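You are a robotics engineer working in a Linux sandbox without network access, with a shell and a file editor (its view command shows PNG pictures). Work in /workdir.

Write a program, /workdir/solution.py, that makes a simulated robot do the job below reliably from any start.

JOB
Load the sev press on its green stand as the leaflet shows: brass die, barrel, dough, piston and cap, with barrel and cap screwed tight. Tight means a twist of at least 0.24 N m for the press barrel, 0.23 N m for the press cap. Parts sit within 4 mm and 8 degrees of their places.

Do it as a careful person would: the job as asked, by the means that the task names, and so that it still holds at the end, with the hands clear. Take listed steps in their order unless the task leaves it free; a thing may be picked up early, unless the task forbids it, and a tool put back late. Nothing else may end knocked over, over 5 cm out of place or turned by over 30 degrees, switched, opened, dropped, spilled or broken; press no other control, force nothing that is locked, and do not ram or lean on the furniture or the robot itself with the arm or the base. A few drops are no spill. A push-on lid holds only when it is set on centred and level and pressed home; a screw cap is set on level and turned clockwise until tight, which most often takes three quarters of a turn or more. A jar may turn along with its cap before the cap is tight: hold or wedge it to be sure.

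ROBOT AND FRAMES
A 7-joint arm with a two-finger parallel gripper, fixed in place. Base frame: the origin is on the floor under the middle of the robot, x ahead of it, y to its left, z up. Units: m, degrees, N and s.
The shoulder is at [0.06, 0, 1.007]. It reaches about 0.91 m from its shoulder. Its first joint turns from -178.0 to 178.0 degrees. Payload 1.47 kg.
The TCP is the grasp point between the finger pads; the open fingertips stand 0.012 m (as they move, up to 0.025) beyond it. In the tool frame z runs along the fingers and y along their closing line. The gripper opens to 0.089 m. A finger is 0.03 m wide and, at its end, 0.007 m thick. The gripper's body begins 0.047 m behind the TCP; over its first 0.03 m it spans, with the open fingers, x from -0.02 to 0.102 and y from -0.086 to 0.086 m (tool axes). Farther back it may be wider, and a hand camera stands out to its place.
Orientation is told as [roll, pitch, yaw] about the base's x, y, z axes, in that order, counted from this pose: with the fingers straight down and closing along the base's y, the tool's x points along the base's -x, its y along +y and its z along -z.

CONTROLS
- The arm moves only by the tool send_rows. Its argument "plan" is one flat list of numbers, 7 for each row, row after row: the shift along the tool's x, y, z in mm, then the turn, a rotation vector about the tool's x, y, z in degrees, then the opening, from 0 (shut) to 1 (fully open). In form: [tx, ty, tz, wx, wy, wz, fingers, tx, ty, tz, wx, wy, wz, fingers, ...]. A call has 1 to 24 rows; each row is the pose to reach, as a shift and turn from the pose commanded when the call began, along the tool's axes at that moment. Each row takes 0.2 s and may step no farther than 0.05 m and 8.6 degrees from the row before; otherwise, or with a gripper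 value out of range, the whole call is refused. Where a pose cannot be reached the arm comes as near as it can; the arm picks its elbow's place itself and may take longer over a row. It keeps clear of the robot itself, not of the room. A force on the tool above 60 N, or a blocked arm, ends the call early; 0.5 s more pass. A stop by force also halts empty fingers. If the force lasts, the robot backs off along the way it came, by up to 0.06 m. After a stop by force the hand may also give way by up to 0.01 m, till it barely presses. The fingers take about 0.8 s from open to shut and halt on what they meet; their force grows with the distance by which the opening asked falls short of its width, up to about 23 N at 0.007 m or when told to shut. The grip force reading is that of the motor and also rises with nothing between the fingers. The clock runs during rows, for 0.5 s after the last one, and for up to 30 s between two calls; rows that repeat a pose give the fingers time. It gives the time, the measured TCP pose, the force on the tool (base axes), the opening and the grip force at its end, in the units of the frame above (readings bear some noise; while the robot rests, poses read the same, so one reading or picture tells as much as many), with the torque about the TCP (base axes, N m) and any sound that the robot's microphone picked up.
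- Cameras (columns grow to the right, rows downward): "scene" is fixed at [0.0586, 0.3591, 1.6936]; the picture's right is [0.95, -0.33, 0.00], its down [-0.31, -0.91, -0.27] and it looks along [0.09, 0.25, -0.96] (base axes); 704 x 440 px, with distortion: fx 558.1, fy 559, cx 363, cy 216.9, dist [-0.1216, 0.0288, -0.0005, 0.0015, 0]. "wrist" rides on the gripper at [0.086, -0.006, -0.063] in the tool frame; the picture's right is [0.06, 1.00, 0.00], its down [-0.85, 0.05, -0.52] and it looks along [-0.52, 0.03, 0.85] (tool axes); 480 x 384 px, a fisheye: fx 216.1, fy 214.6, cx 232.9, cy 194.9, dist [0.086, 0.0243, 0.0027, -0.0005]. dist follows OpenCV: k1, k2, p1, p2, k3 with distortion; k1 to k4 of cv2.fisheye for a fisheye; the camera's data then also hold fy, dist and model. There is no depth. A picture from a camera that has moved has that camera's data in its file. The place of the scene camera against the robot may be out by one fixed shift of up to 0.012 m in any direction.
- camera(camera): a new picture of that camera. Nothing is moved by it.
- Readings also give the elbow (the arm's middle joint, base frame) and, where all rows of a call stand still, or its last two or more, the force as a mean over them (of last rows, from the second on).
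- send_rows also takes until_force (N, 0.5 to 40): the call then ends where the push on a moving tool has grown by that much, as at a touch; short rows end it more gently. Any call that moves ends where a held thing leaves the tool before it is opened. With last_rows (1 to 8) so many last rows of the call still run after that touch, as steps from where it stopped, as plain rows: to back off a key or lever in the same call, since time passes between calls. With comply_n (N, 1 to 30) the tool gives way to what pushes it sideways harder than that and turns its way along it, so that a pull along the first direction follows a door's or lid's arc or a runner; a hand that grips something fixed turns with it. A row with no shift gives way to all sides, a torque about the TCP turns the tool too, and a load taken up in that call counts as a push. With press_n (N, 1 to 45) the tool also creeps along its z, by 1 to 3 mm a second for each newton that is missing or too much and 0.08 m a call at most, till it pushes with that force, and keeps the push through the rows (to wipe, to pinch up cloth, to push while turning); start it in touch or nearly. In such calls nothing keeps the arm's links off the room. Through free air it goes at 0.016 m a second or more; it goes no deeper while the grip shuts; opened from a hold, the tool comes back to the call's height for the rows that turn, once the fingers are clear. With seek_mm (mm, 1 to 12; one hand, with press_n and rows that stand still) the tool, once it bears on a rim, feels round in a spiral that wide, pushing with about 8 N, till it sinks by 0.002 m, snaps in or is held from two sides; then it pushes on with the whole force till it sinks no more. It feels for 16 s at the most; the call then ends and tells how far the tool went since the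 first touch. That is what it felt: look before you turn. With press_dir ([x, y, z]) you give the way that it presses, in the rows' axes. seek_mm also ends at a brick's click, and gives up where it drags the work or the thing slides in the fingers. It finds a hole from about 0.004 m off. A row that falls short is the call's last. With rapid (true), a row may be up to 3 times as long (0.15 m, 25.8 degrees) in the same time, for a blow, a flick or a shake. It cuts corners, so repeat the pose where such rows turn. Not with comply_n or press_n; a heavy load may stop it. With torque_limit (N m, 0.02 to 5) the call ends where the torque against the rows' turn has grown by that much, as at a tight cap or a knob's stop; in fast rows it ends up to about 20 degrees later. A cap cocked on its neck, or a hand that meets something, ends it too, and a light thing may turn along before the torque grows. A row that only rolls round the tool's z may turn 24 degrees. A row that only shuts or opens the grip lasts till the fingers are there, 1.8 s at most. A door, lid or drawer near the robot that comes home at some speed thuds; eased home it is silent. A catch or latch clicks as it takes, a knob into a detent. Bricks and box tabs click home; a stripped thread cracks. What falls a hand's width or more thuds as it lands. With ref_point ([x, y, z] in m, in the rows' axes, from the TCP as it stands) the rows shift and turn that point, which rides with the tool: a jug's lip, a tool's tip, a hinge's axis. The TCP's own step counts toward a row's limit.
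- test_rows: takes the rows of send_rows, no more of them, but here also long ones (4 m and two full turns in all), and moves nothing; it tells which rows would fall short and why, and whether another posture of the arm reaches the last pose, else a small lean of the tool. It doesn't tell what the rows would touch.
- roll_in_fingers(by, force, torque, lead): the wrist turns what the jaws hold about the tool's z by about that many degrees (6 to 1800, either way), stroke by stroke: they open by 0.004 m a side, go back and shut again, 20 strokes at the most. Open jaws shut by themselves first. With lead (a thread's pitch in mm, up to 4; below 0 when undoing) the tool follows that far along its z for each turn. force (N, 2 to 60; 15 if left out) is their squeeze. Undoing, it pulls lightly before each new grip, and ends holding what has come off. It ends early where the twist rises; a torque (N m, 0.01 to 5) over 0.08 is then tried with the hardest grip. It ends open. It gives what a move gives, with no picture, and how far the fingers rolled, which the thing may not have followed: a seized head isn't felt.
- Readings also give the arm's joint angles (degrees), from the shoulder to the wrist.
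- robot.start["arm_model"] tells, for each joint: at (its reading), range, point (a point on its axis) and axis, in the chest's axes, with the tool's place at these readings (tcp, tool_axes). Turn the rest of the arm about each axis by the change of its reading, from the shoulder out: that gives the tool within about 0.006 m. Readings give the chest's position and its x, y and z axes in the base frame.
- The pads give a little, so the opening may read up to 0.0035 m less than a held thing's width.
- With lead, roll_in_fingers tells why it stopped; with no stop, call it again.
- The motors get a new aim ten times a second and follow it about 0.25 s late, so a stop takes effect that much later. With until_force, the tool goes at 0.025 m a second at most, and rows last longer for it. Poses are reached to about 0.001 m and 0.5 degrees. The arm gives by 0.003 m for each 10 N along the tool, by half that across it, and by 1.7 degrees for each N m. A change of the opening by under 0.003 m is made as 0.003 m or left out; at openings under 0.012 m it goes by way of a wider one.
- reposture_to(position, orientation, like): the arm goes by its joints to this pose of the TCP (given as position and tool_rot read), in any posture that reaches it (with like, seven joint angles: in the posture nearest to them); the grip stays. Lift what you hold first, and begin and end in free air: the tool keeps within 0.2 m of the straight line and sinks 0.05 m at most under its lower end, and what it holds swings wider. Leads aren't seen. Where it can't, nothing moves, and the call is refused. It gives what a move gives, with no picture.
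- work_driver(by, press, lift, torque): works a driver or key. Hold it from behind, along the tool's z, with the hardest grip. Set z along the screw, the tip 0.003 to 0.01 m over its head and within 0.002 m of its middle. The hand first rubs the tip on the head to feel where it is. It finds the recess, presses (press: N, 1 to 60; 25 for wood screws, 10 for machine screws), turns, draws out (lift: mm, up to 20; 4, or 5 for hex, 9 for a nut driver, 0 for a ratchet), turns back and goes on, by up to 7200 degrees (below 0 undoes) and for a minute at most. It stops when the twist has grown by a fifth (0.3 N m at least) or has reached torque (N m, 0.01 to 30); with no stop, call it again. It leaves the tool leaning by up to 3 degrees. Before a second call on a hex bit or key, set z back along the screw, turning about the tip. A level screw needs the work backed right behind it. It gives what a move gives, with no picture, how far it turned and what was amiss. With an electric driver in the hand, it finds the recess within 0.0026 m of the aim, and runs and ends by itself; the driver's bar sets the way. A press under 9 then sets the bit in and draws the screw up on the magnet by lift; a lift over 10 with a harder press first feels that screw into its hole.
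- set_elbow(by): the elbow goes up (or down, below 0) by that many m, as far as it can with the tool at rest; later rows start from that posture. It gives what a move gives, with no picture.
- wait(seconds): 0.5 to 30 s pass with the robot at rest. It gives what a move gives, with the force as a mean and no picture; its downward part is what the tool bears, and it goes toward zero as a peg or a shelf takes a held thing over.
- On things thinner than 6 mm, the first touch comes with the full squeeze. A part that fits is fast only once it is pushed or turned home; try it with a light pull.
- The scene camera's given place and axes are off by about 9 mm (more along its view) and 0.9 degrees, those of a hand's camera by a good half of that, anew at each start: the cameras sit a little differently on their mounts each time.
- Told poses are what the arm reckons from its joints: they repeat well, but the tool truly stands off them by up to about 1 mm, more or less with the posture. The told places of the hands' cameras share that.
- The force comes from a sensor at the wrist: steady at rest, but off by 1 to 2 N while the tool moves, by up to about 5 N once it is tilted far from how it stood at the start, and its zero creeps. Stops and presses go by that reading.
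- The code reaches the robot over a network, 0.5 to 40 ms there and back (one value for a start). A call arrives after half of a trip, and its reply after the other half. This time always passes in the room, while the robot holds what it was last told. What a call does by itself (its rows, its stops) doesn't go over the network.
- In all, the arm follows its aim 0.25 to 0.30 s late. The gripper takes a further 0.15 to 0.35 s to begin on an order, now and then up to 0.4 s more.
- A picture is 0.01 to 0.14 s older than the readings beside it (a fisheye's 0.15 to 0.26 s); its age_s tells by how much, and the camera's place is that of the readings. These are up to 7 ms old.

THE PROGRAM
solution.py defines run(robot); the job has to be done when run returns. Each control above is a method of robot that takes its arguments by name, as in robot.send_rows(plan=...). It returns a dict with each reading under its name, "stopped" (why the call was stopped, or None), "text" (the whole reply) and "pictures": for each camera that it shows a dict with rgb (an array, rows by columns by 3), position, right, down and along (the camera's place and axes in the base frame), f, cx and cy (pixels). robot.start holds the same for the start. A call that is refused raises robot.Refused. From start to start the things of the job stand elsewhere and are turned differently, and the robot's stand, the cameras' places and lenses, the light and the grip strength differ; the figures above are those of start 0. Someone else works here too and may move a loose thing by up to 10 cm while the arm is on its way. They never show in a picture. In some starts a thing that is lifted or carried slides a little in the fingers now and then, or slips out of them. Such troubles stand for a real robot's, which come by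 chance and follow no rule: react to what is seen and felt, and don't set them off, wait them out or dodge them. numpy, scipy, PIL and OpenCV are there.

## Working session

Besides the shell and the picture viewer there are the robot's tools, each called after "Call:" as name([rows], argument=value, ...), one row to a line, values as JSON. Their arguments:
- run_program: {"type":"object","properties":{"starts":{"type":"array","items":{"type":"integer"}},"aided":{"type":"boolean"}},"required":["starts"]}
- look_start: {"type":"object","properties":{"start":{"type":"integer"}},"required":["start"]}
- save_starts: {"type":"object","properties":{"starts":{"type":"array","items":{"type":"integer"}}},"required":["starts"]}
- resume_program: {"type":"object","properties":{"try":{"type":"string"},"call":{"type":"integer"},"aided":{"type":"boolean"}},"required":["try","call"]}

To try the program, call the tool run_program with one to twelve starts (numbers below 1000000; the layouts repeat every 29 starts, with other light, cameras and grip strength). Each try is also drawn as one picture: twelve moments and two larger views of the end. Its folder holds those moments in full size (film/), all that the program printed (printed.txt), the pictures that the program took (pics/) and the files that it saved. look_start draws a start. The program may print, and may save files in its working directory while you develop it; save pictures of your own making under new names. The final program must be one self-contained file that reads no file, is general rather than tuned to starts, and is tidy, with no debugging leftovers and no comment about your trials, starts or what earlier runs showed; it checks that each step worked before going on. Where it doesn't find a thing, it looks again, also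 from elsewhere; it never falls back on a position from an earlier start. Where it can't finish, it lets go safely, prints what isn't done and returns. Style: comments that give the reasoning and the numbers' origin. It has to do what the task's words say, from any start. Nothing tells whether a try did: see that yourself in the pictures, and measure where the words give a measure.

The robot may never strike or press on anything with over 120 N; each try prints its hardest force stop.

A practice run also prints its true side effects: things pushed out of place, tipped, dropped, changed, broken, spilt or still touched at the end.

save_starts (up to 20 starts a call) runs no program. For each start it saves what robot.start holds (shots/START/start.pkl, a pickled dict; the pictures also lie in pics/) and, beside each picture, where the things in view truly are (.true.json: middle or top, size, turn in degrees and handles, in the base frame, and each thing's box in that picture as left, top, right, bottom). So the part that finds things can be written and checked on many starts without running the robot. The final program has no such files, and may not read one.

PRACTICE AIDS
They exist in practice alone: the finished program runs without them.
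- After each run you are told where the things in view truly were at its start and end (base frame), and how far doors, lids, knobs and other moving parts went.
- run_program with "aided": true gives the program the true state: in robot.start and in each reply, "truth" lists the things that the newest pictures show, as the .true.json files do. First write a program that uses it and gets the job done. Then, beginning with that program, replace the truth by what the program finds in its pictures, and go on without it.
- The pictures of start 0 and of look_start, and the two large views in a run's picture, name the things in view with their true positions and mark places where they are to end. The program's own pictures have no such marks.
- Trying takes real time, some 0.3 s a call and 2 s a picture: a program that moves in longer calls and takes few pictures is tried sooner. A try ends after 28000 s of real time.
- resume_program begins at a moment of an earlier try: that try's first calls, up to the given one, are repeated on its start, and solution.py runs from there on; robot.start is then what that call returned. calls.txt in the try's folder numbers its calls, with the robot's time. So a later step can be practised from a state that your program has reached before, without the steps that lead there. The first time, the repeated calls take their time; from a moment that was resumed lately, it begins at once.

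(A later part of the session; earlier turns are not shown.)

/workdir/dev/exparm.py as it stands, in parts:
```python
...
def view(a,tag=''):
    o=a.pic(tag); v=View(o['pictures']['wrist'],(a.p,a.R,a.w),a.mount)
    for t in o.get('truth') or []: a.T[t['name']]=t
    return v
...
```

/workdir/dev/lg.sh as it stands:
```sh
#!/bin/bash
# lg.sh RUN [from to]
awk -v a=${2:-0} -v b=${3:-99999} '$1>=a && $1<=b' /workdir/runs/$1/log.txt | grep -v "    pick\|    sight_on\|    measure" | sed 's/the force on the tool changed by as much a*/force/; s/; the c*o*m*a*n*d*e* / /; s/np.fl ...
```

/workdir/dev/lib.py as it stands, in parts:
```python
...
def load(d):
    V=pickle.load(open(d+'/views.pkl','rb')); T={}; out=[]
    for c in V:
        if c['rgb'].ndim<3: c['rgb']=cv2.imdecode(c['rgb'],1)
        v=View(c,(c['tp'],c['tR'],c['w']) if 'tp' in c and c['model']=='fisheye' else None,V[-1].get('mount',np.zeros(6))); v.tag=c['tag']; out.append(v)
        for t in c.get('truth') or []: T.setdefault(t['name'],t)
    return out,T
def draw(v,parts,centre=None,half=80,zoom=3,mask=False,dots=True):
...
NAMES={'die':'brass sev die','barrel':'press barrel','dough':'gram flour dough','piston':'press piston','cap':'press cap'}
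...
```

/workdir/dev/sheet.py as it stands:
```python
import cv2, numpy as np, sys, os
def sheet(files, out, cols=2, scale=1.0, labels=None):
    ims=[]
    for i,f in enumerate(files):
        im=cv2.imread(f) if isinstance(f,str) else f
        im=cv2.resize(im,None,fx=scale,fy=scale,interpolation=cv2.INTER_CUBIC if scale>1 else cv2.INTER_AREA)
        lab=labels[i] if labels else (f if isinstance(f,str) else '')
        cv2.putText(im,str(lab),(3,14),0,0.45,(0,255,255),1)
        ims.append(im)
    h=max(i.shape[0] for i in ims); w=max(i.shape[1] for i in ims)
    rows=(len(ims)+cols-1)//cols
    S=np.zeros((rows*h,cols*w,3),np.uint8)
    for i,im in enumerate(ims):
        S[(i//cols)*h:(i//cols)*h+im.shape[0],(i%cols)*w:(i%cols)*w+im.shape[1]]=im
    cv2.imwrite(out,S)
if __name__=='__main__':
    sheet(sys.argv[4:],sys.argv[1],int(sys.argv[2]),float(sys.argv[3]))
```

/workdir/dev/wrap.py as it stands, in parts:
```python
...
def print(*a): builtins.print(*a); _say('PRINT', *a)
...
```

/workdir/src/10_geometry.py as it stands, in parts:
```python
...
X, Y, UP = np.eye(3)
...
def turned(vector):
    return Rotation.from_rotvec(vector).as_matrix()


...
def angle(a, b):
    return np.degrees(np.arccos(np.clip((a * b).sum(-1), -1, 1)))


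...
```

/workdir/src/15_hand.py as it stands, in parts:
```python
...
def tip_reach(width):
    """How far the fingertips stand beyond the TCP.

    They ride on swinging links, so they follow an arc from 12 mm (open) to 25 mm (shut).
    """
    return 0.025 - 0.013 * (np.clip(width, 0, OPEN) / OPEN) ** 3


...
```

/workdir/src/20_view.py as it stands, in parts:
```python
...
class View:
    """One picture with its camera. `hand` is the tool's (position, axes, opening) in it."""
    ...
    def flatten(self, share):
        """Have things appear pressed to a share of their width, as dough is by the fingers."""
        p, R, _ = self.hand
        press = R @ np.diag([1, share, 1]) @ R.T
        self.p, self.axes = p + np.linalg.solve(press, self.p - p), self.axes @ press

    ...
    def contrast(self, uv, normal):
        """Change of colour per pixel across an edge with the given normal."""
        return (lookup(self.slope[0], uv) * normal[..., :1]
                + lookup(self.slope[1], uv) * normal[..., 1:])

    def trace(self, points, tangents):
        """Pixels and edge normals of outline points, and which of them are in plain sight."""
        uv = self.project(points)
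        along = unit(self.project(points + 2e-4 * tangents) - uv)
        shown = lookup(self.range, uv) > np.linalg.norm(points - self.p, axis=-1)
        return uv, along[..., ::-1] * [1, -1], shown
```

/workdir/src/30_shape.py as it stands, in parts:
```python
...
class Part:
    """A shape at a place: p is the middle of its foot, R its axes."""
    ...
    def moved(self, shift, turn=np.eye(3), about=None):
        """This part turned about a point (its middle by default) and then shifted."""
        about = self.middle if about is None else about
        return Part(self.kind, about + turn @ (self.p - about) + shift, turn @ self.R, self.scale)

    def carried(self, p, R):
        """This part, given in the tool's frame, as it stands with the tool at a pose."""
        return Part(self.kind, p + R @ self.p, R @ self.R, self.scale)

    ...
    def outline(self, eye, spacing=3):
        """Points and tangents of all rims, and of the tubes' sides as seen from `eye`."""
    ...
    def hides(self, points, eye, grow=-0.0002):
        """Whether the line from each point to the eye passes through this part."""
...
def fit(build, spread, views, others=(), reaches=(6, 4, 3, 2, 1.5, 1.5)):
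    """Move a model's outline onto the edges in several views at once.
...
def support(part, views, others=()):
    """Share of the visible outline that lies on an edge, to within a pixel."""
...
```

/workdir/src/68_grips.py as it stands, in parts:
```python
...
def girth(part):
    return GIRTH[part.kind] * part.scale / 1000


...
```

```bash
cd /workdir && for r in runs/023_*; do echo == $r; dev/lg.sh $(basename $r) | grep -E "has_slid|PRINT.*: [^d]|set_in|squeeze|put_down|thud|cpu" | sed -E 's/\[ *0\.[0-9]+ +-?0\.[0-9]* +[01]\.[0-9]* *\]//' | cut -c1-150; done | grep -v "no clear"
```

```text
== runs/023_start11
 60 100 has_slid False die  tilt 0 err [-0.2 -0.1 -0.8]/0 w 0.0536 27.8 v14 sup 0.80 d [-0.1 0.1 0.2] 0.6 
 64 107 set_in {'foot': 84.566, 'sunk': 0, 'along': 0, 'across': 0}
 98 160 has_slid False barrel  tilt 0 err [ 0.1 -0. -0.2]/0 w 0.0540 28.0 v19 sup 0.62 d [ 0.9 -0.7 -2.4] 1.1 
105 173 set_in {'foot': 80.717, 'sunk': 0, 'along': 0, 'across': 0}
173 311 squeeze_gently ((0.0448), (0.039009772639200205), 0.04, 3.5) 
179 319 has_slid True dough  tilt 2 err [0.4 0.4 0.6]/1 w 0.0400 3.9 v26 sup 0.78 d [ 1.3 0.1 -1. ] 1.4 
182 320 has_slid False dough  tilt 0 err [0.3 0.5 0.5]/1 w 0.0400 3.5 v27 sup 0.76 d [-0.9 -0.1 0.2] 0.0 
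202 354 set_in {'foot': 126.827, 'sunk': 0, 'along': 0, 'across': 0}
233 411 has_slid False piston  tilt 0 err [ 0.2 -0.2 1.1]/0 w 0.0166 28.0 v32 sup 0.87 d [-0.4 -0. 1.7] 0.8 
237 422 set_in {'foot': 158.627, 'sunk': 0, 'along': 0, 'across': 0}
267 475 has_slid False cap  tilt 0 err [ 0.2 -0.8 0.1]/0 w 0.0100 27.6 v37 sup 0.56 d [ 0.6 -0.3 -0.6] 0.1 
274 489 set_in {'foot': 169.341, 'sunk': 0, 'along': 0, 'across': 0}
333 614 cpu 33 pics 43
== runs/023_start12
 59 94 has_slid False die  tilt 0 err [0.3 0.1 2. ]/0 w 0.0508 28.0 v14 sup 0.88 d [-0.3 -0.1 1.2] 0.3 
 63 101 set_in {'foot': 83.915, 'sunk': 0, 'along': 0, 'across': 0}
 98 159 has_slid False barrel  tilt 0 err [0.1 0.2 0.4]/180 w 0.0516 27.9 v19 sup 0.71 d [ 0.2 -0.3 -1.2] 0.4 
105 170 has_slid False barrel  tilt 0 err [-0.2 -0.5 0.7]/180 w 0.0516 27.5 v20 sup 0.69 d [-0.1 -0.1 -1.4] 0.3 
111 183 set_in {'foot': 74.984, 'sunk': 2, 'along': 0, 'across': 0}
149 256 has_slid False barrel  tilt 0 err [-0.6 0.3 0.4]/0 w 0.0513 26.6 v27 sup 0.68 d [ 0.2 -0. -1. ] 0.3 multi 
156 269 set_in {'foot': 80.638, 'sunk': 0, 'along': 0, 'across': 0}
228 412 squeeze_gently ((0.0426), (0.03707977934975939), 0.0383, 3.2) 
236 420 has_slid True dough  tilt 1 err [-0.6 0.2 0.6]/1 w 0.0381 2.3 v34 sup 0.85 d [0.7 0. 1.2] 0.8 
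239 422 has_slid False dough  tilt 0 err [-0.5 -0.5 0.3]/1 w 0.0381 2.4 v35 sup 0.85 d [-0.5 -0.5 -0. ] 0.1 
257 452 set_in {'foot': 126.318, 'sunk': 0, 'along': 0, 'across': 0}
284 503 PRINT piston: the fingers missed it
325 564 stop row 7: the held thing left the tool [0.0492, 0.6169, 0.9557] F [0.8, -0.2, -0.3] Tz -0.04 w 0.0 21.7 {'heard': 'thud'} 
325 564 PRINT piston: it slipped out of the fingers
372 639 has_slid False piston  tilt 0 err [ 0.2 -0.4 1.5]/0 w 0.0159 27.8 v59 sup 0.82 d [-0.1 -0.3 0.6] 0.6 
376 649 set_in {'foot': 162.252, 'sunk': 0, 'along': 0, 'across': 0}
407 706 has_slid False cap  tilt 0 err [-0. 0.4 0.4]/0 w 0.0097 28.0 v64 sup 0.57 d [-0.1 0.2 -1.5] 0.2 
413 719 set_in {'foot': 168.108, 'sunk': 0, 'along': 0, 'across': 0}
493 875 cpu 53 pics 70
== runs/023_start13
 61 95 has_slid False die  tilt 0 err [-0.2 -0.1 -0.4]/0 w 0.0473 27.8 v14 sup 0.82 d [-0.3 -0. 0.8] 0.3 
 65 101 set_in {'foot': 87.883, 'sunk': 0, 'along': 0, 'across': 0}
 99 152 has_slid False barrel  tilt 0 err [0.1 0.1 0.4]/4 w 0.0475 26.4 v19 sup 0.66 d [-0.1 0.5 -0.6] 2.4 
106 166 set_in {'foot': 82.669, 'sunk': 0, 'along': 0, 'across': 0}
185 327 squeeze_gently ((0.0395), (0.03432150993487421), 0.036, 3.1) 
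190 334 has_slid True dough  tilt 1 err [-0.4 0.4 0.3]/0 w 0.0355 3.7 v26 sup 0.83 d [-0.4 -0. 1.4] 1.2 
193 335 has_slid False dough  tilt 0 err [-0.3 0.9 -0.2]/1 w 0.0355 3.1 v27 sup 0.91 d [-2.1 0.3 0.7] 0.2 
211 365 set_in {'foot': 126.694, 'sunk': 0, 'along': 0, 'across': 0}
241 413 has_slid True piston  tilt 1 err [ 1. -0.1 1. ]/1 w 0.0149 28.0 v32 sup 0.79 d [-0.5 -0.1 0.8] 0.8 
244 415 has_slid True piston  tilt 0 err [ 2.3 -0.9 2.5]/1 w 0.0149 27.7 v33 sup 0.80 d [-0.4 0.3 0.5] 0.3 
247 416 has_slid False piston  tilt 0 err [ 1.7 -1.3 3.3]/1 w 0.0149 28.5 v34 sup 0.77 d [-0.8 -0.2 1.3] 0.1 
256 427 has_slid False piston  tilt 0 err [ 1.9 -0.5 2.4]/1 w 0.0149 28.0 v35 sup 0.73 d [-1. 0.1 1.3] 0.0 multi 
264 437 has_slid False piston  tilt 0 err [ 2.2 -1.1 2.6]/1 w 0.0149 27.9 v36 sup 0.76 d [-1. -0.1 1.8] 0.1 
271 451 set_in {'foot': 162.968, 'sunk': 0, 'along': -1, 'across': 0}
304 504 has_slid True cap  tilt 0 err [-1. 0.5 0.6]/1 w 0.0089 27.8 v41 sup 0.63 d [ 3.9 0.2 -2.6] 0.1 
307 505 has_slid False cap  tilt 0 err [-0.7 0.7 0.7]/1 w 0.0089 27.9 v42 sup 0.61 d [ 0.9 -0.4 -0.4] 0.2 
313 517 set_in {'foot': 170.614, 'sunk': 0, 'along': 0, 'across': 0}
381 650 cpu 33 pics 48
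== runs/023_start14
 63 102 PRINT die: it slipped out of the fingers
107 174 has_slid False die  tilt 0 w 0.0502 23.5 v23 sup 0.69 d [ 1.9 -0.2 0.3] 1.0 multi 
112 183 set_in {'foot': 83.764, 'sunk': 0, 'along': 0, 'across': 0}
145 239 has_slid False barrel  tilt 0 w 0.0513 23.8 v28 sup 0.73 d [ 0.8 -0.4 -2.2] 1.1 
154 252 has_slid False barrel  tilt 0 w 0.0509 23.9 v29 sup 0.74 d [ 0.9 -0.2 -1.5] 0.6 
159 264 set_in {'foot': 74.547, 'sunk': 2, 'along': 0, 'across': 0}
197 336 has_slid False barrel  tilt 0 w 0.0509 23.7 v36 sup 0.61 d [ 0.6 -0.8 0.3] 0.7 
204 348 set_in {'foot': 81.292, 'sunk': 0, 'along': 0, 'across': 0}
284 512 squeeze_gently ((0.0417), (0.03624572956479447), 0.0376, 3.4) 
291 521 has_slid True dough  tilt 1 w 0.0372 2.9 v43 sup 0.86 d [ 0.2 -0. 0.8] 1.7 
294 522 has_slid False dough  tilt 0 w 0.0372 2.5 v44 sup 0.87 d [-1.5 -0. 0.5] 0.0 
316 557 set_in {'foot': 125.835, 'sunk': 0, 'along': 0, 'across': 0}
349 611 has_slid False piston  tilt 0 w 0.0156 23.6 v49 sup 0.81 d [-0.5 -0.3 1.7] 0.0 
355 624 set_in {'foot': 158.957, 'sunk': 0, 'along': 0, 'across': 0}
386 676 has_slid True cap  tilt 2 w 0.0091 23.8 v54 sup 0.60 d [ 4.3 -0.2 4.1] 1.9 multi 
389 678 has_slid False cap  tilt 0 w 0.0091 24.0 v55 sup 0.61 d [ 0.6 -0.2 -0.7] 0.0 
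396 686 has_slid False cap  tilt 0 w 0.0091 23.8 v56 sup 0.57 d [ 0.7 -0.2 -1.5] 1.1 
403 696 has_slid True cap  tilt 1 w 0.0091 24.0 v57 sup 0.53 d [ 1.8 -0.1 -1.7] 0.9 
406 697 has_slid False cap  tilt 0 w 0.0091 23.8 v58 sup 0.58 d [ 1.9 -0.5 -1.4] 0.7 
415 709 has_slid True cap  tilt 2 w 0.0091 24.0 v59 sup 0.55 d [ 1.7 -0.5 -2.1] 1.6 
418 710 has_slid False cap  tilt 0 w 0.0091 24.1 v60 sup 0.57 d [ 1. -0.1 -0.6] 0.0 
425 718 has_slid False cap  tilt 0 w 0.0091 23.8 v61 sup 0.54 d [ 0.7 0.1 -1.1] 0.1 
433 728 has_slid False cap  tilt 0 w 0.0091 24.1 v62 sup 0.57 d [ 1. 0.1 -0.7] 0.1 
441 742 set_in {'foot': 171.228, 'sunk': 0, 'along': 0, 'across': -1}
509 877 cpu 56 pics 68
== runs/023_start15
 62 103 has_slid True die  tilt 4 err [1.5 0.2 2. ]/0 w 0.0512 27.9 v14 sup 0.73 d [ 3.2 0.1 -2.4] 4.3 multi 
 65 105 has_slid False die  tilt 0 err [ 2.4 -0.3 2.5]/4 w 0.0512 28.1 v15 sup 0.75 d [-0.3 0.2 0.9] 1.3 
 71 114 set_in {'foot': 88.298, 'sunk': 0, 'along': 0, 'across': 0}
102 164 has_slid False barrel  tilt 0 err [ 0.8 -1. -0.2]/0 w 0.0521 27.9 v20 sup 0.63 d [ 0.8 -0.4 -1.7] 0.5 
108 176 set_in {'foot': 82.82, 'sunk': 0, 'along': 0, 'across': 0}
191 344 squeeze_gently ((0.0426), (0.037043658356312376), 0.0384, 3.9) 
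196 351 has_slid True dough  tilt 2 err [-1.4 -0.9 0.5]/4 w 0.0384 3.5 v27 sup 0.74 d [ 4.4 -0.3 3.3] 2.2 
199 352 has_slid False dough  tilt 0 err [-1.6 -0.1 -0.3]/2 w 0.0384 3.1 v28 sup 0.74 d [-0.6 -0.6 0.4] 1.0 
218 382 PRINT dough: it slipped out of the fingers
249 433 PRINT piston: it slipped out of the fingers
297 509 has_slid False piston  tilt 0 err [-0.2 0.3 0.9]/0 w 0.0161 27.6 v42 sup 0.72 d [ 0.3 -0. 1. ] 0.9 
302 521 set_in {'foot': 158.354, 'sunk': 0, 'along': 0, 'across': 0}
336 580 has_slid True cap  tilt 1 err [0.4 0.4 0.4]/1 w 0.0096 27.8 v47 sup 0.50 d [ 2.3 -0.5 -1.9] 1.2 
339 581 has_slid False cap  tilt 0 err [0.1 0.6 0.3]/2 w 0.0096 27.8 v48 sup 0.50 d [ 0.7 -0.2 -0.1] 0.0 
345 593 set_in {'foot': 171.967, 'sunk': 0, 'along': 0, 'across': 0}
410 728 cpu 43 pics 54
== runs/023_start17
 62 98 has_slid False die  tilt 0 err [-0.2 0.4 -0.1]/0 w 0.0539 28.3 v14 sup 0.86 d [-0.9 0.3 -0.4] 0.1 
 66 105 set_in {'foot': 83.356, 'sunk': 0, 'along': 0, 'across': 0}
 97 154 has_slid False barrel  tilt 0 err [-0.3 0.3 -0.5]/0 w 0.0548 27.4 v19 sup 0.73 d [ 0.9 0.1 -0.8] 0.5 
104 167 set_in {'foot': 80.666, 'sunk': 0, 'along': 0, 'across': 0}
185 324 squeeze_gently ((0.0452), (0.03935624228884801), 0.0405, 4.2) 
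193 336 has_slid False dough  tilt 0 err [ 0.6 -0.5 -1.4]/0 w 0.0405 3.4 v26 sup 0.74 d [-0.5 0.2 -0.8] 1.1 
216 373 set_in {'foot': 123.702, 'sunk': 0, 'along': 0, 'across': 0}
250 430 has_slid False piston  tilt 0 err [-0.1 -0.1 0.4]/0 w 0.0167 28.1 v31 sup 0.82 d [0. 0.3 0.8] 0.4 
254 441 set_in {'foot': 158.531, 'sunk': 0, 'along': 0, 'across': 0}
309 529 has_slid False cap  tilt 0 err [ 0.3 -0.1 -0.4]/1 w 0.0099 27.6 v43 sup 0.57 d [ 0.1 0.2 -1.2] 0.0 
315 542 set_in {'foot': 168.782, 'sunk': 0, 'along': 0, 'across': 0}
378 669 cpu 39 pics 49
== runs/023_start5
 62 101 has_slid False die  tilt 0 err [-1.2 -0.2 -0.7]/0 w 0.0543 27.8 v14 sup 0.86 d [-0.1 -0. 0.4] 0.0 
 66 108 set_in {'foot': 83.951, 'sunk': 0, 'along': 0, 'across': 0}
 98 160 has_slid False barrel  tilt 0 err [-0.8 0. 0.2]/0 w 0.0549 27.6 v19 sup 0.65 d [-0.3 -0.2 -0.3] 0.5 
104 172 set_in {'foot': 82.219, 'sunk': 0, 'along': 0, 'across': 0}
178 317 squeeze_gently ((0.0451), (0.0392621738687394), 0.0387, 4.6) 
183 324 has_slid False dough  tilt 0 err [-2. 0. -0.8]/1 w 0.0384 5.2 v26 sup 0.72 d [ 0.1 -0.5 1.2] 0.3 
202 356 set_in {'foot': 125.623, 'sunk': 0, 'along': 0, 'across': 0}
232 409 has_slid False piston  tilt 0 err [-0.5 0.4 0.2]/1 w 0.0171 27.6 v31 sup 0.85 d [-0.1 0.2 0.6] 1.2 
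236 420 set_in {'foot': 160.928, 'sunk': 0, 'along': 0, 'across': 0}
269 474 has_slid True cap  tilt 22 err [ 1.4 2.2 -14.7]/16 w 0.0105 28.3 v36 sup 0.55 d [14.9 0.1 14.2] 21.4 multi 
272 476 has_slid False cap  tilt 0 err [ -2.6 -0.9 -15.1]/37 w 0.0105 27.7 v37 sup 0.33 d [10.4 0.2 13.3] 10.0 multi 
279 491 stop [0.5258, -0.018, 0.9869] F [1.0, -0.1, 0.3] Tz 0.1 w 0.0297 0.1 {'heard': 'thud'} 
281 494 set_in {'foot': 166.859, 'sunk': 0, 'along': 0, 'across': 0}
394 666 PRINT Stopped at the cap: it could not be put in. Not done: cap.
398 672 cpu 46 pics 72
== runs/023_start6
 62 104 has_slid False die  tilt 0 err [-0.3 1.2 1.2]/0 w 0.0508 27.7 v14 sup 0.64 d [-0.6 -0. 1.9] 1.2 
 66 110 set_in {'foot': 86.351, 'sunk': 0, 'along': 0, 'across': 0}
 99 166 has_slid False barrel  tilt 0 err [-2. 1.1 -1.6]/0 w 0.0508 27.9 v19 sup 0.72 d [-0.2 -0.2 -0.9] 0.8 
105 177 set_in {'foot': 80.568, 'sunk': 0, 'along': 0, 'across': 0}
180 328 squeeze_gently ((0.0423), (0.03684168790473901), 0.0384, 2.9) 
185 335 has_slid False dough  tilt 0 err [-0.5 0.8 1.4]/0 w 0.0380 3.3 v26 sup 0.76 d [-0.6 -0.1 2.2] 0.9 
205 367 set_in {'foot': 128.562, 'sunk': 0, 'along': 0, 'across': 0}
234 418 has_slid False piston  tilt 0 err [0. 1.1 0.7]/0 w 0.0161 28.1 v31 sup 0.65 d [-1.9 -0.5 2.6] 0.3 multi 
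240 432 set_in {'foot': 159.378, 'sunk': 0, 'along': 0, 'across': 0}
273 487 has_slid False cap  tilt 0 err [-0.5 1.2 1.3]/2 w 0.0097 27.9 v36 sup 0.75 d [-1.7 0. -0.8] 0.1 
280 500 set_in {'foot': 169.289, 'sunk': 0, 'along': 0, 'across': 0}
349 638 cpu 34 pics 42
```

```bash
cd /workdir && dev/lg.sh 023_start14 375 510 | cut -c1-170; dev/lg.sh 023_start15 190 230 | cut -c1-170;  dev/lg.sh 023_start13 230 275 | cut -c1-170
```

```text
382 666 pick w 0.0091 24.0 v53 sup 0.57 d [ 0.8 -0.2 -0.5] 0.0 
386 676 has_slid True cap [0.542 0.243 0.98 ] tilt 2 w 0.0091 23.8 v54 sup 0.60 d [ 4.3 -0.2 4.1] 1.9 multi 
389 678 has_slid False cap [0.545 0.239 0.982] tilt 0 w 0.0091 24.0 v55 sup 0.61 d [ 0.6 -0.2 -0.7] 0.0 
391 682 stop row 10: force [0.5563, 0.2244, 0.9618] F [0.2, -4.8, 0.5] Tz -0.28 w 0.0091 23.9 
392 683 stop row 4: force [0.5557, 0.2251, 0.9621] F [-0.6, -3.3, -0.3] Tz -0.35 w 0.0091 24.1 
396 686 has_slid False cap [0.545 0.24 0.982] tilt 0 w 0.0091 23.8 v56 sup 0.57 d [ 0.7 -0.2 -1.5] 1.1 
398 691 stop row 12: force [0.5555, 0.2247, 0.961] F [-0.3, -3.0, 2.1] Tz -0.27 w 0.0091 23.7 
399 692 stop row 4: force [0.5555, 0.2247, 0.961] F [-0.2, -2.8, 3.0] Tz -0.26 w 0.0091 23.2 
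403 696 has_slid True cap [0.544 0.239 0.981] tilt 1 w 0.0091 24.0 v57 sup 0.53 d [ 1.8 -0.1 -1.7] 0.9 
406 697 has_slid False cap [0.545 0.24 0.982] tilt 0 w 0.0091 23.8 v58 sup 0.58 d [ 1.9 -0.5 -1.4] 0.7 
408 702 stop row 11: force [0.5555, 0.2249, 0.9607] F [-3.4, -2.8, 1.9] Tz -0.25 w 0.0091 23.9 
409 703 stop row 4: force [0.5554, 0.2249, 0.9607] F [-0.4, -2.6, 2.3] Tz -0.22 w 0.0091 23.8 
415 709 has_slid True cap [0.545 0.239 0.981] tilt 2 w 0.0091 24.0 v59 sup 0.55 d [ 1.7 -0.5 -2.1] 1.6 
418 710 has_slid False cap [0.545 0.239 0.982] tilt 0 w 0.0091 24.1 v60 sup 0.57 d [ 1. -0.1 -0.6] 0.0 
420 714 stop row 8: force [0.554, 0.2265, 0.9659] F [-0.1, -3.0, 2.7] Tz -0.27 w 0.0091 23.9 
421 715 stop row 4: force [0.554, 0.2265, 0.9659] F [-0.1, -3.0, 3.3] Tz -0.28 w 0.0091 23.6 
425 718 has_slid False cap [0.544 0.241 0.982] tilt 0 w 0.0091 23.8 v61 sup 0.54 d [ 0.7 0.1 -1.1] 0.1 
428 724 stop row 9: force [0.5544, 0.2237, 0.9647] F [1.5, -3.5, 1.0] Tz -0.31 w 0.0091 23.5 
429 725 stop row 4: force [0.5543, 0.2234, 0.9648] F [0.6, -3.3, 0.4] Tz -0.3 w 0.0091 24.2 
433 728 has_slid False cap [0.545 0.24 0.982] tilt 0 w 0.0091 24.1 v62 sup 0.57 d [ 1. 0.1 -0.7] 0.1 
435 732 stop row 10: force [0.5563, 0.2245, 0.9623] F [-1.7, -5.1, -0.5] Tz -0.25 w 0.0091 24.0 
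436 734 stop row 3: force [0.5555, 0.2252, 0.9605] F [-4.0, -5.1, -3.3] Tz -0.19 w 0.0091 23.9 
437 735 stop row 3: force [0.5554, 0.2252, 0.9605] F [-0.6, -3.6, 1.6] Tz -0.22 w 0.0091 24.5 
441 742 set_in {'foot': 171.228, 'sunk': 0, 'along': 0, 'across': -1}
449 756 sight_on_press cap [0.546 0.24 0.952] tilt 1 foot 168.9 v64 
485 850 stop row 18: the torque grew by the amount asked [0.5445, 0.2393, 1.004] F [0.0, 0.3, 0.2] Tz -0.05 w 0.0137 23.5 
496 861 tighten {'twists': [-0.05, 0.03, 0.12, 0.21, 0.26, 0.28, 0.3, 0.33, 0.3, 0.37, 0.39], 'zero': -0.01}
496 861 tighten 0.39 
499 866 screw {'total': 801.999, 'stalls': 0, 'zero': -0.01}
499 866 screw True 
505 872 sight_on_press cap [0.545 0.24 0.945] tilt 0 foot 161.7 v66 
505 872 PRINT cap: done
509 877 cpu 56 pics 68
191 344 squeeze_gently ((0.0426), (0.037043658356312376), 0.0384, 3.9) 
193 346 pick w 0.0384 4.0 v26 sup 0.71 d [-0.7 -0.6 0.4] 0.1 
196 351 has_slid True dough [0.68 0.104 0.976] tilt 2 err [-1.4 -0.9 0.5]/4 w 0.0384 3.5 v27 sup 0.74 d [ 4.4 -0.3 3.3] 2.2 
199 352 has_slid False dough [0.682 0.106 0.978] tilt 0 err [-1.6 -0.1 -0.3]/2 w 0.0384 3.1 v28 sup 0.74 d [-0.6 -0.6 0.4] 1.0 
218 382 stop row 5: the held thing left the tool [0.6841, 0.107, 0.9465] F [-0.5, 0.1, 0.7] Tz 0.01 w 0.0369 0.7 
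218 382 PRINT dough: it slipped out of the fingers
225 395 stop row 13: force [0.6826, 0.106, 0.9114] F [0.1, 0.4, 0.4] Tz 0.01 w 0.0 19.3 
226 396 stop row 3: force [0.6829, 0.106, 0.9114] F [0.0, 0.2, 0.2] Tz 0.01 w 0.0 19.6 
230 404 probe (139.9, 133.5) 
230 404 PRINT dough: done
238 409 pick w 0.0149 28.0 v31 sup 0.83 d [-1.6 0.1 2. ] 0.4 
241 413 has_slid True piston [0.407 0.495 0.947] tilt 1 err [ 1. -0.1 1. ]/1 w 0.0149 28.0 v32 sup 0.79 d [-0.5 -0.1 0.8] 0.8 
244 415 has_slid True piston [0.408 0.495 0.947] tilt 0 err [ 2.3 -0.9 2.5]/1 w 0.0149 27.7 v33 sup 0.80 d [-0.4 0.3 0.5] 0.3 
247 416 has_slid False piston [0.407 0.496 0.945] tilt 0 err [ 1.7 -1.3 3.3]/1 w 0.0149 28.5 v34 sup 0.77 d [-0.8 -0.2 1.3] 0.1 
249 420 stop row 11: force [0.4071, 0.4955, 0.9424] F [1.1, -0.4, -2.2] Tz 0.02 w 0.0149 27.9 
250 422 stop row 3: force [0.407, 0.4958, 0.9427] F [1.2, -0.2, -1.1] Tz 0.01 w 0.0149 27.7 
256 427 has_slid False piston [0.408 0.495 0.945] tilt 0 err [ 1.9 -0.5 2.4]/1 w 0.0149 28.0 v35 sup 0.73 d [-1. 0.1 1.3] 0.0 multi 
258 432 stop row 10: force [0.4065, 0.4957, 0.9442] F [1.1, 0.1, -0.2] Tz 0.01 w 0.0149 27.9 
259 433 stop row 4: force [0.4065, 0.4957, 0.9441] F [1.1, -0.2, -0.2] Tz 0.01 w 0.0149 27.9 
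264 437 has_slid False piston [0.407 0.496 0.946] tilt 0 err [ 2.2 -1.1 2.6]/1 w 0.0149 27.9 v36 sup 0.76 d [-1. -0.1 1.8] 0.1 
271 451 set_in {'foot': 162.968, 'sunk': 0, 'along': -1, 'across': 0}
```

```bash
cd /workdir && cat src/10_geometry.py src/00_head.py && cat > dev/t30.py <<'E'
from lib import *
from multiprocessing import Pool
def slid(part,x,pads): return part.moved(x[:3], turned(x[3] * Y) @ turned(x[4] * part.axis), pads)
def agreement(view, part, shifts, others):
    points, tangents = part.outline(view.p, 4)
    own = ~part.hides(points, view.p)
    points = points[own] + shifts[:, None]
    uv, normal, shown = view.trace(points, tangents[own])
    for o in others: shown &= ~o.hides(points, view.p)
    across, along = ((view.contrast(uv, n) ** 2).sum(-1) for n in (normal, normal[..., ::-1] * [1, -1]))
    return (shown * (across - along) / (across + along + 0.02 ** 2)).sum(1) / (shown.sum(1) + 15)
def work(a):
    d,i=a; raw=pickle.load(open(d+'/views.pkl','rb')); c=raw[i]; c['rgb']=cv2.imdecode(c['rgb'],1)
    v=View(c,(c['tp'],c['tR'],c['w']),c['mount']); 
    k=i
    while raw[k-1].get('held') and raw[k-1]['tag']=='sight_held': k-=1
    held=Part(*raw[k]['held']); sn=pickle.load(open(d+'/snaps.pkl','rb')); s=sn[max(n for n in sn if n<=c['n'])]; others=[Part(*p) for p in s['press']]
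    t={t['name']:t for t in c['truth'] or []}.get(NAMES[held.kind])
    if not t or k==i: return
    p,R=c['tp'],c['tR']; pads=(tip_reach(c['w'])-0.012)*UP
    if held.kind=='dough': v.flatten(c['w']/girth(held))
    t0=time.time()
    steps=np.arange(-0.014,0.0141,0.001); shifts=np.array([[x,0,z] for x in steps for z in steps]); piv=np.radians(np.arange(-36,37,3))
    S=np.array([agreement(v,slid(held,np.r_[0,0,0,a,0],pads).carried(p,R),shifts@R.T,others) for a in piv])
    S=S-np.abs(piv)[:,None]*0.1-np.linalg.norm(shifts,axis=1)*2
    t1=time.time()-t0
    res=[]
    for j in np.argsort(-S.max(1))[:6]:
        st=np.r_[shifts[S[j].argmax()],piv[j],0]
        x=st+fit(lambda x: slid(held,st+x,pads).carried(p,R),[0.002, 0.0005, 0.002, 0.03, 0.1],[v],others,(3,2,1.5))
        q=slid(held,x,pads).carried(p,R)
        res.append((agreement(v,q,np.zeros((1,3)),others)[0]-abs(x[3])*0.1-np.linalg.norm(x[:3])*2,support(q,[v],others),x,q))
    a,s,x,q=max(res,key=lambda r:r[0])
    return '%-6s %s:%d agr %.2f sup %.2f x %s piv %5.1f err %s tilt %.0f/%.0f %.1fs'%(held.kind,d[5:],i,a,s,(x[[0,2]]*1000).round(1),np.degrees(x[3]),(1000*(q.middle-t['centre'])@R).round(1),angle(q.axis,UP),t['tilt'],t1)
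jobs=[]
for d in sorted(glob.glob('runs/02[23]*')):
    raw=pickle.load(open(d+'/views.pkl','rb'))
    jobs+=[(d,i) for i,c in enumerate(raw) if c['tag']=='sight_held']
print(len(jobs),os.cpu_count())
for r in sorted(filter(None,Pool().map(work,jobs))): print(r)
E
OMP_NUM_THREADS=1 python dev/t30.py | sed -E 's/ +/ /g; s/_start/_/'
```

```text
# ---------------------------------------------------------------- geometry

X, Y, UP = np.eye(3)
SHOULDER = np.array([0.06, 0.0, 1.007])
FINGERS_DOWN = np.diag([-1.0, 1.0, -1.0])  # the tool's axes at roll = pitch = yaw = 0
OPEN = 0.0888                              # the opening as it reads when fully open


def unit(v):
    return v / np.maximum(np.linalg.norm(v, axis=-1, keepdims=True), 1e-12)


def rot(axis, degrees):
    return Rotation.from_rotvec(unit(np.asarray(axis, float)) * np.radians(degrees)).as_matrix()


def swing(a, b):
    """Rotation vector of the shortest turn from direction a to direction b."""
    cross = np.cross(a, b)
    if np.linalg.norm(cross) < 1e-9 and a @ b < 0:
        return unit(np.cross(a, [0.6, 0.8, 0.1])) * np.pi
    return unit(cross) * np.arctan2(np.linalg.norm(cross), a @ b)


def turned(vector):
    return Rotation.from_rotvec(vector).as_matrix()


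def rotvec(R):
    return Rotation.from_matrix(R).as_rotvec()


def angle(a, b):
    return np.degrees(np.arccos(np.clip((a * b).sum(-1), -1, 1)))


def wrap(degrees):
    return (degrees + 180) % 360 - 180


def heading(degrees):
    return np.array([np.cos(np.radians(degrees)), np.sin(np.radians(degrees)), 0.0])


def azimuth(v):
    return np.degrees(np.arctan2(v[..., 1], v[..., 0]))


def bearing(p):
    """Direction in which a point lies from the shoulder."""
    return azimuth(p - SHOULDER)


def flat(v):
    """Length of a vector as seen from above."""
    return np.linalg.norm(np.asarray(v)[..., :2], axis=-1)


def at_height(p, z):
    return np.array([p[0], p[1], z])


def attitude(side, lean=0.0, toward=0.0):
    """Tool axes: camera on the given side, fingers swung by `lean` toward an azimuth."""
    return rot(heading(toward - 90), lean) @ rot(UP, side - 180) @ FINGERS_DOWN


def camera_side(R):
    """The side on which the camera is once the fingers are swung straight down."""
    x, z = R[..., 0], R[..., 2]
    return azimuth(x + z * x[..., 2:] / (1.001 - z[..., 2:]))


def level_grid(centre, half, step, z):
    g = np.arange(-half, half + step / 2, step)
    x, y = np.meshgrid(centre[0] + g, centre[1] + g, indexing="ij")
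    return np.stack([x, y, np.full_like(x, z)], -1)
"""Load the sev press."""
import contextlib
import itertools

import cv2
import numpy as np
from scipy import ndimage
from scipy.optimize import least_squares
from scipy.spatial.transform import Rotation
220 2
barrel 022_1:19 agr 0.74 sup 0.72 x [0.4 1.4] piv 0.5 err [ 1.1 0.3 -0.9] tilt 0/0 1.0s
barrel 022_3:19 agr 0.79 sup 0.74 x [ 0.7 -1.8] piv 0.2 err [ 0.8 0.2 -0.4] tilt 1/1 1.0s
barrel 022_4:19 agr 0.74 sup 0.58 x [-0.8 0.3] piv 0.3 err [ 0.9 0.1 -0.6] tilt 1/180 1.0s
barrel 022_4:26 agr 0.76 sup 0.76 x [ 1.3 -0. ] piv -0.7 err [ 0.5 -0.1 -0.3] tilt 1/2 1.0s
barrel 022_4:27 agr 0.76 sup 0.76 x [1. 0.1] piv -0.8 err [ 0.2 -0.4 -0.3] tilt 0/1 1.0s
barrel 022_5:19 agr 0.74 sup 0.67 x [-0.6 0.5] piv -0.3 err [-0.7 -0.8 -0.4] tilt 0/0 1.0s
barrel 022_6:19 agr 0.75 sup 0.72 x [-0.3 -0.7] piv -0.8 err [-2.7 -1.2 1.5] tilt 1/0 1.0s
barrel 022_8:19 agr 0.76 sup 0.74 x [0.2 1.1] piv 0.6 err [ 0.5 -1.5 -0.7] tilt 1/179 1.0s
barrel 022_8:20 agr 0.74 sup 0.74 x [0.2 1.2] piv -0.7 err [ 0.4 -1.4 -0.2] tilt 0/179 1.0s
barrel 022_8:21 agr 0.75 sup 0.73 x [0.2 1.6] piv -0.4 err [ 0.3 -0.9 -0.1] tilt 1/179 1.1s
barrel 022_8:28 agr 0.76 sup 0.72 x [-0. -0.1] piv -0.5 err [ 0.4 -0.7 -0.8] tilt 1/0 1.0s
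barrel 022_9:23 agr 0.74 sup 0.61 x [ 0.2 -0.2] piv 0.2 err [-0.9 -0.4 -1.1] tilt 0/1 1.1s
barrel 023_11:19 agr 0.74 sup 0.63 x [ 0.8 -1.3] piv -1.1 err [ 0.7 -0.7 -1.2] tilt 1/0 1.0s
barrel 023_12:19 agr 0.76 sup 0.72 x [ 0.1 -1.2] piv 0.4 err [ 0.5 -0.6 -1.1] tilt 0/180 1.2s
barrel 023_12:20 agr 0.76 sup 0.73 x [-0.3 -1.5] piv 0.3 err [ 0.3 0.3 -1.7] tilt 0/180 1.1s
barrel 023_12:27 agr 0.69 sup 0.69 x [ 0.1 -0.8] piv -0.3 err [ 0.7 -0.3 -1.3] tilt 0/0 1.0s
barrel 023_13:19 agr 0.80 sup 0.63 x [0.1 0.2] piv 3.5 err [-0.1 0. 0.2] tilt 4/4 1.1s
barrel 023_15:20 agr 0.77 sup 0.61 x [ 0.9 -1.6] piv 0.6 err [ 0.6 -0.3 -0.2] tilt 0/0 1.0s
barrel 023_17:19 agr 0.76 sup 0.73 x [ 0.8 -1.4] piv 0.5 err [ 0.3 0. -1.5] tilt 0/0 1.1s
barrel 023_5:19 agr 0.76 sup 0.67 x [-0.2 0.3] piv -0.4 err [-0.1 -1. 0. ] tilt 1/0 1.2s
barrel 023_6:19 agr 0.74 sup 0.72 x [-0.3 -0.4] piv -0.9 err [-2.2 -1.3 1.2] tilt 1/0 1.0s
cap 022_1:36 agr 0.62 sup 0.49 x [-1.1 -3.3] piv -3.2 err [-0.8 -0.5 -3. ] tilt 4/1 1.8s
cap 022_3:36 agr 0.67 sup 0.80 x [ 3.6 -7.7] piv -11.8 err [ 3.5 0.1 -7.8] tilt 12/1 1.7s
cap 022_4:52 agr 0.64 sup 0.82 x [-4.2 -2. ] piv -1.7 err [ 0.2 0. -0.9] tilt 2/1 1.8s
cap 022_4:53 agr 0.64 sup 0.81 x [-4. 2.1] piv 6.1 err [-0. -0.3 4. ] tilt 0/5 1.8s
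cap 022_4:54 agr 0.65 sup 0.86 x [-4. 1.8] piv 6.0 err [0.2 0.1 4. ] tilt 0/5 1.9s
cap 022_4:55 agr 0.64 sup 0.83 x [-3.2 -2.3] piv -0.1 err [ 0.6 -0. -0.7] tilt 6/5 1.9s
cap 022_4:56 agr 0.65 sup 0.81 x [-3.9 1.4] piv 6.1 err [ 0.5 -0.3 4.1] tilt 0/5 2.0s
cap 022_4:57 agr 0.65 sup 0.83 x [-4. 1.5] piv 6.0 err [-0.2 -0.5 4. ] tilt 0/5 2.0s
cap 022_4:58 agr 0.65 sup 0.86 x [-4.3 1.9] piv 5.9 err [-0.2 -0.6 3.7] tilt 0/5 2.0s
cap 022_4:59 agr 0.64 sup 0.88 x [-4. 2.1] piv 6.0 err [0.4 0.6 3.9] tilt 0/5 1.7s
cap 022_4:60 agr 0.65 sup 0.83 x [-4.2 2. ] piv 6.1 err [-0.4 -0.8 3.9] tilt 0/5 1.8s
cap 022_4:61 agr 0.63 sup 0.81 x [-4. 2.] piv 6.2 err [-0.5 -0. 3.8] tilt 0/5 1.8s
cap 022_4:62 agr 0.64 sup 0.83 x [-4.3 2.1] piv 6.2 err [-0.4 -0.2 4.1] tilt 0/5 1.8s
cap 022_4:63 agr 0.63 sup 0.81 x [-4.3 1.9] piv 6.0 err [-0.1 -0.8 3.7] tilt 0/5 1.8s
cap 022_4:64 agr 0.64 sup 0.82 x [-3.6 -1.3] piv 0.9 err [ 0.8 -0.2 0.7] tilt 5/5 1.9s
cap 022_4:65 agr 0.62 sup 0.85 x [-3.5 -2.9] piv -1.7 err [ 0.1 -0.4 -1.5] tilt 8/5 1.9s
cap 022_4:66 agr 0.63 sup 0.79 x [-3.5 -3.1] piv -1.6 err [ 0.5 -0.2 -1.1] tilt 8/5 2.0s
cap 022_4:82 agr 0.63 sup 0.76 x [-1.1 -7.6] piv -8.0 err [ 3.3 -0.1 -6.6] tilt 8/1 2.0s
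cap 022_4:83 agr 0.63 sup 0.85 x [-1. -7.5] piv -8.0 err [ 3.2 0. -6.4] tilt 10/1 2.0s
cap 022_8:63 agr 0.64 sup 0.56 x [ 0.5 -2.2] piv -1.8 err [-0. -0.3 -3. ] tilt 2/0 1.8s
cap 022_9:41 agr 0.61 sup 0.71 x [ 1.2 -3. ] piv -4.9 err [ 0.2 -0.5 -4. ] tilt 5/0 2.0s
cap 023_11:37 agr 0.63 sup 0.44 x [-0.7 0.7] piv -0.1 err [-1. 0.9 0. ] tilt 0/0 1.8s
cap 023_12:64 agr 0.66 sup 0.58 x [ 0.2 -2. ] piv -0.8 err [-0.2 -0.1 -1.6] tilt 1/0 1.7s
cap 023_13:41 agr 0.69 sup 0.57 x [ 4.3 -4.1] piv -2.1 err [ 0.2 0.2 -2.5] tilt 2/1 1.9s
cap 023_13:42 agr 0.70 sup 0.53 x [ 4.4 -4.3] piv -2.2 err [ 0.2 0.2 -2.4] tilt 2/1 1.9s
cap 023_15:47 agr 0.57 sup 0.57 x [ 3.5 -2.7] piv -1.2 err [ 1.1 -0.6 -1.2] tilt 1/1 1.9s
cap 023_15:48 agr 0.66 sup 0.53 x [ 3.5 -2.4] piv -0.8 err [ 1.2 -0.1 -1. ] tilt 2/2 1.9s
cap 023_17:43 agr 0.63 sup 0.60 x [ 0.2 -2.3] piv -1.4 err [ 0.6 -0.1 -2.3] tilt 2/1 1.8s
cap 023_5:36 agr 0.63 sup 0.56 x [-5.2 -7. ] piv 3.5 err [-3.8 0.5 -5.4] tilt 3/16 1.7s
cap 023_5:37 agr 0.70 sup 0.55 x [-3.1 -6.2] piv 7.6 err [-1.1 0.6 -4.2] tilt 29/37 1.7s
cap 023_6:36 agr 0.55 sup 0.75 x [-2. -0.2] piv 0.7 err [-1.3 -0.1 1.5] tilt 1/2 1.9s
die 022_1:14 agr 0.57 sup 0.84 x [-0.2 0.4] piv 1.1 err [0.1 0.3 0.3] tilt 1/0 0.4s
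die 022_3:14 agr 0.65 sup 0.75 x [-3. 5.2] piv -5.4 err [-4.6 -0.1 5.3] tilt 5/0 0.5s
die 022_4:14 agr 0.52 sup 0.79 x [-0.6 1.5] piv 0.2 err [-0.4 -0.4 1.8] tilt 0/0 0.4s
die 022_5:14 agr 0.63 sup 0.65 x [-6.4 6.3] piv -5.5 err [-5.2 0.1 7.9] tilt 5/1 0.4s
die 022_6:14 agr 0.57 sup 0.71 x [-1.7 1.7] piv -0.0 err [-1.2 -0.4 2.9] tilt 13/13 0.4s
die 022_8:14 agr 0.61 sup 0.77 x [0.1 0.4] piv 1.9 err [-0.2 -0.8 -0.6] tilt 2/0 0.4s
die 022_9:14 agr 0.62 sup 0.82 x [-4.3 4.7] piv -3.2 err [-3.8 0.6 5.2] tilt 3/0 0.4s
die 023_11:14 agr 0.56 sup 0.82 x [-1.2 1.8] piv -2.1 err [-1.8 0.1 2.5] tilt 2/0 0.4s
die 023_12:14 agr 0.61 sup 0.81 x [-3.1 4.4] piv -2.4 err [-3.3 0.2 2.3] tilt 2/0 0.4s
die 023_13:14 agr 0.65 sup 0.84 x [-2.8 3.4] piv -1.4 err [-2.6 -0. 3.8] tilt 1/0 0.4s
die 023_15:14 agr 0.56 sup 0.62 x [-1.7 6.2] piv -10.4 err [-4.2 -0.2 6.9] tilt 10/0 0.4s
die 023_15:15 agr 0.55 sup 0.75 x [ 1.4 -0.8] piv 2.1 err [ 1.8 0.4 -0.6] tilt 2/4 0.4s
die 023_17:14 agr 0.56 sup 0.85 x [-1.3 0. ] piv -0.4 err [-1.4 -0.1 0.1] tilt 1/0 0.4s
die 023_5:14 agr 0.67 sup 0.75 x [-3.7 5.4] piv -4.4 err [-3.6 -0.7 6.1] tilt 4/0 0.4s
die 023_6:14 agr 0.52 sup 0.61 x [-3.2 7.3] piv -8.1 err [-3.5 -0.9 6.2] tilt 8/0 0.4s
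dough 022_1:26 agr 0.56 sup 0.70 x [-1.7 -0.3] piv 1.3 err [-0.7 0.6 0.8] tilt 1/0 0.6s
dough 022_3:26 agr 0.64 sup 0.76 x [-2.1 2.1] piv 1.4 err [-1.7 -0.3 1.4] tilt 1/1 0.6s
dough 022_4:34 agr 0.55 sup 0.78 x [-1.5 0. ] piv 0.8 err [-1.2 0.3 0.3] tilt 1/0 0.6s
dough 022_5:26 agr 0.62 sup 0.71 x [-3.5 1.5] piv 2.4 err [-1.7 0.3 2.6] tilt 2/0 0.5s
dough 022_6:26 agr 0.60 sup 0.76 x [-3.6 2.3] piv 2.5 err [-0.9 0.2 3. ] tilt 7/4 0.6s
dough 022_8:45 agr 0.62 sup 0.80 x [-1.4 1.1] piv 1.3 err [-1.6 0. 1. ] tilt 1/0 0.6s
dough 022_9:30 agr 0.63 sup 0.84 x [-2.6 2.1] piv 1.3 err [-1.4 -0.4 2. ] tilt 0/1 0.7s
dough 023_11:26 agr 0.59 sup 0.78 x [-0.9 -0.7] piv 1.9 err [-0.4 0. -0.3] tilt 2/1 0.6s
dough 023_11:27 agr 0.61 sup 0.76 x [-0.4 -0.9] piv 1.2 err [-0.3 -0.2 -0.4] tilt 0/1 0.7s
dough 023_12:34 agr 0.63 sup 0.87 x [-0.8 2.1] piv 1.2 err [-1.3 0.3 -0.2] tilt 1/1 0.6s
dough 023_12:35 agr 0.65 sup 0.88 x [-0.8 2.1] piv 1.2 err [-0.5 0. 0. ] tilt 1/1 0.6s
dough 023_13:26 agr 0.61 sup 0.88 x [-1.9 1.7] piv 1.4 err [-1.7 0.1 0.7] tilt 1/0 0.7s
dough 023_13:27 agr 0.62 sup 0.89 x [-2.5 1.8] piv 1.8 err [-1.7 0.5 1.3] tilt 0/1 0.6s
dough 023_15:27 agr 0.54 sup 0.78 x [-1.9 5. ] piv 6.2 err [-1.1 -0.2 1.4] tilt 6/4 0.6s
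dough 023_15:28 agr 0.61 sup 0.80 x [-1.5 4.4] piv 5.9 err [-1.3 0.5 1.6] tilt 4/2 0.6s
dough 023_17:26 agr 0.60 sup 0.72 x [-2. -0.7] piv 1.2 err [-2.1 0.1 0.7] tilt 1/0 0.6s
dough 023_5:26 agr 0.60 sup 0.70 x [-1.8 2.1] piv 1.4 err [-2.8 -1.4 3. ] tilt 1/1 0.6s
dough 023_6:26 agr 0.60 sup 0.81 x [-3.6 3.2] piv 2.5 err [-1.3 -0.6 2.1] tilt 3/0 0.5s
piston 022_1:31 agr 0.63 sup 0.81 x [0.1 0.5] piv -2.1 err [-0.8 0. 0.9] tilt 2/0 0.6s
piston 022_3:31 agr 0.62 sup 0.80 x [0.1 0.4] piv -1.1 err [-0. 0.3 0.1] tilt 1/0 0.6s
piston 022_4:39 agr 0.62 sup 0.85 x [0.5 0.5] piv -1.3 err [ 0.6 0.4 -0.8] tilt 1/0 0.6s
piston 022_5:31 agr 0.57 sup 0.58 x [ 3.7 13.5] piv 0.9 err [ 4. 0.3 13.2] tilt 3/2 0.5s
piston 022_6:31 agr 0.54 sup 0.69 x [ 1. -0.5] piv 0.2 err [-1.3 0.2 -0.3] tilt 0/0 0.7s
piston 022_8:58 agr 0.54 sup 0.80 x [-2.1 3.2] piv 0.7 err [-1.5 -0.8 2.6] tilt 1/0 0.6s
piston 022_9:35 agr 0.59 sup 0.84 x [ 0.7 -0.3] piv -0.1 err [-0.1 -0.6 -0.4] tilt 2/2 0.6s
piston 022_9:36 agr 0.57 sup 0.78 x [ 0.7 -0. ] piv -0.1 err [ 0.3 -0.2 -0.2] tilt 1/1 0.6s
piston 023_11:32 agr 0.67 sup 0.89 x [-1.2 2.2] piv 1.1 err [-0.8 0.1 1.1] tilt 1/0 0.7s
piston 023_12:59 agr 0.62 sup 0.89 x [-2.9 3.4] piv 3.0 err [-2. 0.1 2. ] tilt 3/0 0.6s
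piston 023_13:32 agr 0.60 sup 0.75 x [ 0.5 -1.4] piv 0.6 err [ 0.7 -0.3 -1.2] tilt 1/1 0.6s
piston 023_13:33 agr 0.58 sup 0.78 x [-0.2 -0.4] piv 2.1 err [ 0.7 -0.1 -0.3] tilt 1/1 0.6s
piston 023_13:34 agr 0.58 sup 0.76 x [ 1.8 -2.1] piv -1.3 err [ 1.6 0.3 -2.7] tilt 2/1 0.6s
piston 023_13:35 agr 0.58 sup 0.79 x [ 0.3 -0.7] piv 0.9 err [ 0.4 -0.3 -0.4] tilt 0/1 0.6s
piston 023_13:36 agr 0.58 sup 0.73 x [ 2.2 -2.4] piv -1.8 err [ 2.3 0. -2.3] tilt 3/1 0.6s
piston 023_15:42 agr 0.50 sup 0.71 x [0.1 0.7] piv 0.7 err [-0.1 0.2 -0.3] tilt 1/0 0.6s
piston 023_17:31 agr 0.62 sup 0.86 x [-0.4 1. ] piv 0.6 err [-0.4 0.2 0.6] tilt 1/0 0.6s
piston 023_5:31 agr 0.61 sup 0.85 x [-0.6 0.5] piv 1.1 err [0.4 0.2 0.5] tilt 1/1 0.6s
piston 023_6:31 agr 0.58 sup 0.59 x [-0.5 1.7] piv -4.4 err [-0.6 -1.4 1. ] tilt 4/0 0.6s
```

```bash
cd /workdir && cat > dev/t31.py <<'E'
from lib import *
def slid(part,x,pads): return part.moved(x[:3], turned(x[3] * Y) @ turned(x[4] * part.axis), pads)
ims=[]
for d,i,k,piv in (('runs/023_start5',37,35,16),('runs/023_start5',37,35,7.6),('runs/023_start12',64,63,0)):
    raw=pickle.load(open(d+'/views.pkl','rb')); c=raw[i]; c['rgb']=cv2.imdecode(c['rgb'],1)
    v=View(c,(c['tp'],c['tR'],c['w']),c['mount']); held=Part(*raw[k]['held']); p,R=c['tp'],c['tR']; pads=(tip_reach(c['w'])-0.012)*UP
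    t={t['name']:t for t in c['truth'] or []}.get(NAMES[held.kind]); print(t, held.scale)
    q=slid(held,np.r_[0,0,0,np.radians(piv),0],pads).carried(p,R); q=q.moved(t['centre']-q.middle)
    if piv==7.6: q=slid(held,np.r_[-.0031,0,-.0062,np.radians(piv),0],pads).carried(p,R)
    x=fit(lambda x:q.moved(x),[.002]*3,[v],[],(8,5,3,2,1.5)); print(x@R, angle(q.axis,UP)); q=q.moved(x)
    ims.append(draw(v,[q],centre=q.p,half=105,zoom=2.8))
sheet(ims,'pics/a.png',3,1.0)
E
python dev/t31.py
```

```text
{'name': 'press cap', 'centre': [0.576, 0.033, 1.017], 'size': [0.075, 0.064, 0.103], 'yaw': 161.0, 'tilt': 37, 'foot_top_z': [0.948, 1.086]} 1.0643616858799447
[-0.001   0.0005  0.0001] 37.21147439748421
{'name': 'press cap', 'centre': [0.576, 0.033, 1.017], 'size': [0.075, 0.064, 0.103], 'yaw': 161.0, 'tilt': 37, 'foot_top_z': [0.948, 1.086]} 1.0643616858799447
[ 0.     -0.0001  0.0001] 28.811534497869584
{'name': 'press cap', 'centre': [0.319, 0.621, 1.0], 'size': [0.07, 0.06, 0.096], 'yaw': -128.0, 'tilt': 0, 'foot_top_z': [0.952, 1.049]} 1.0051989630709008
[-0.0003 -0.     -0.0013] 0.19330771077370856
```

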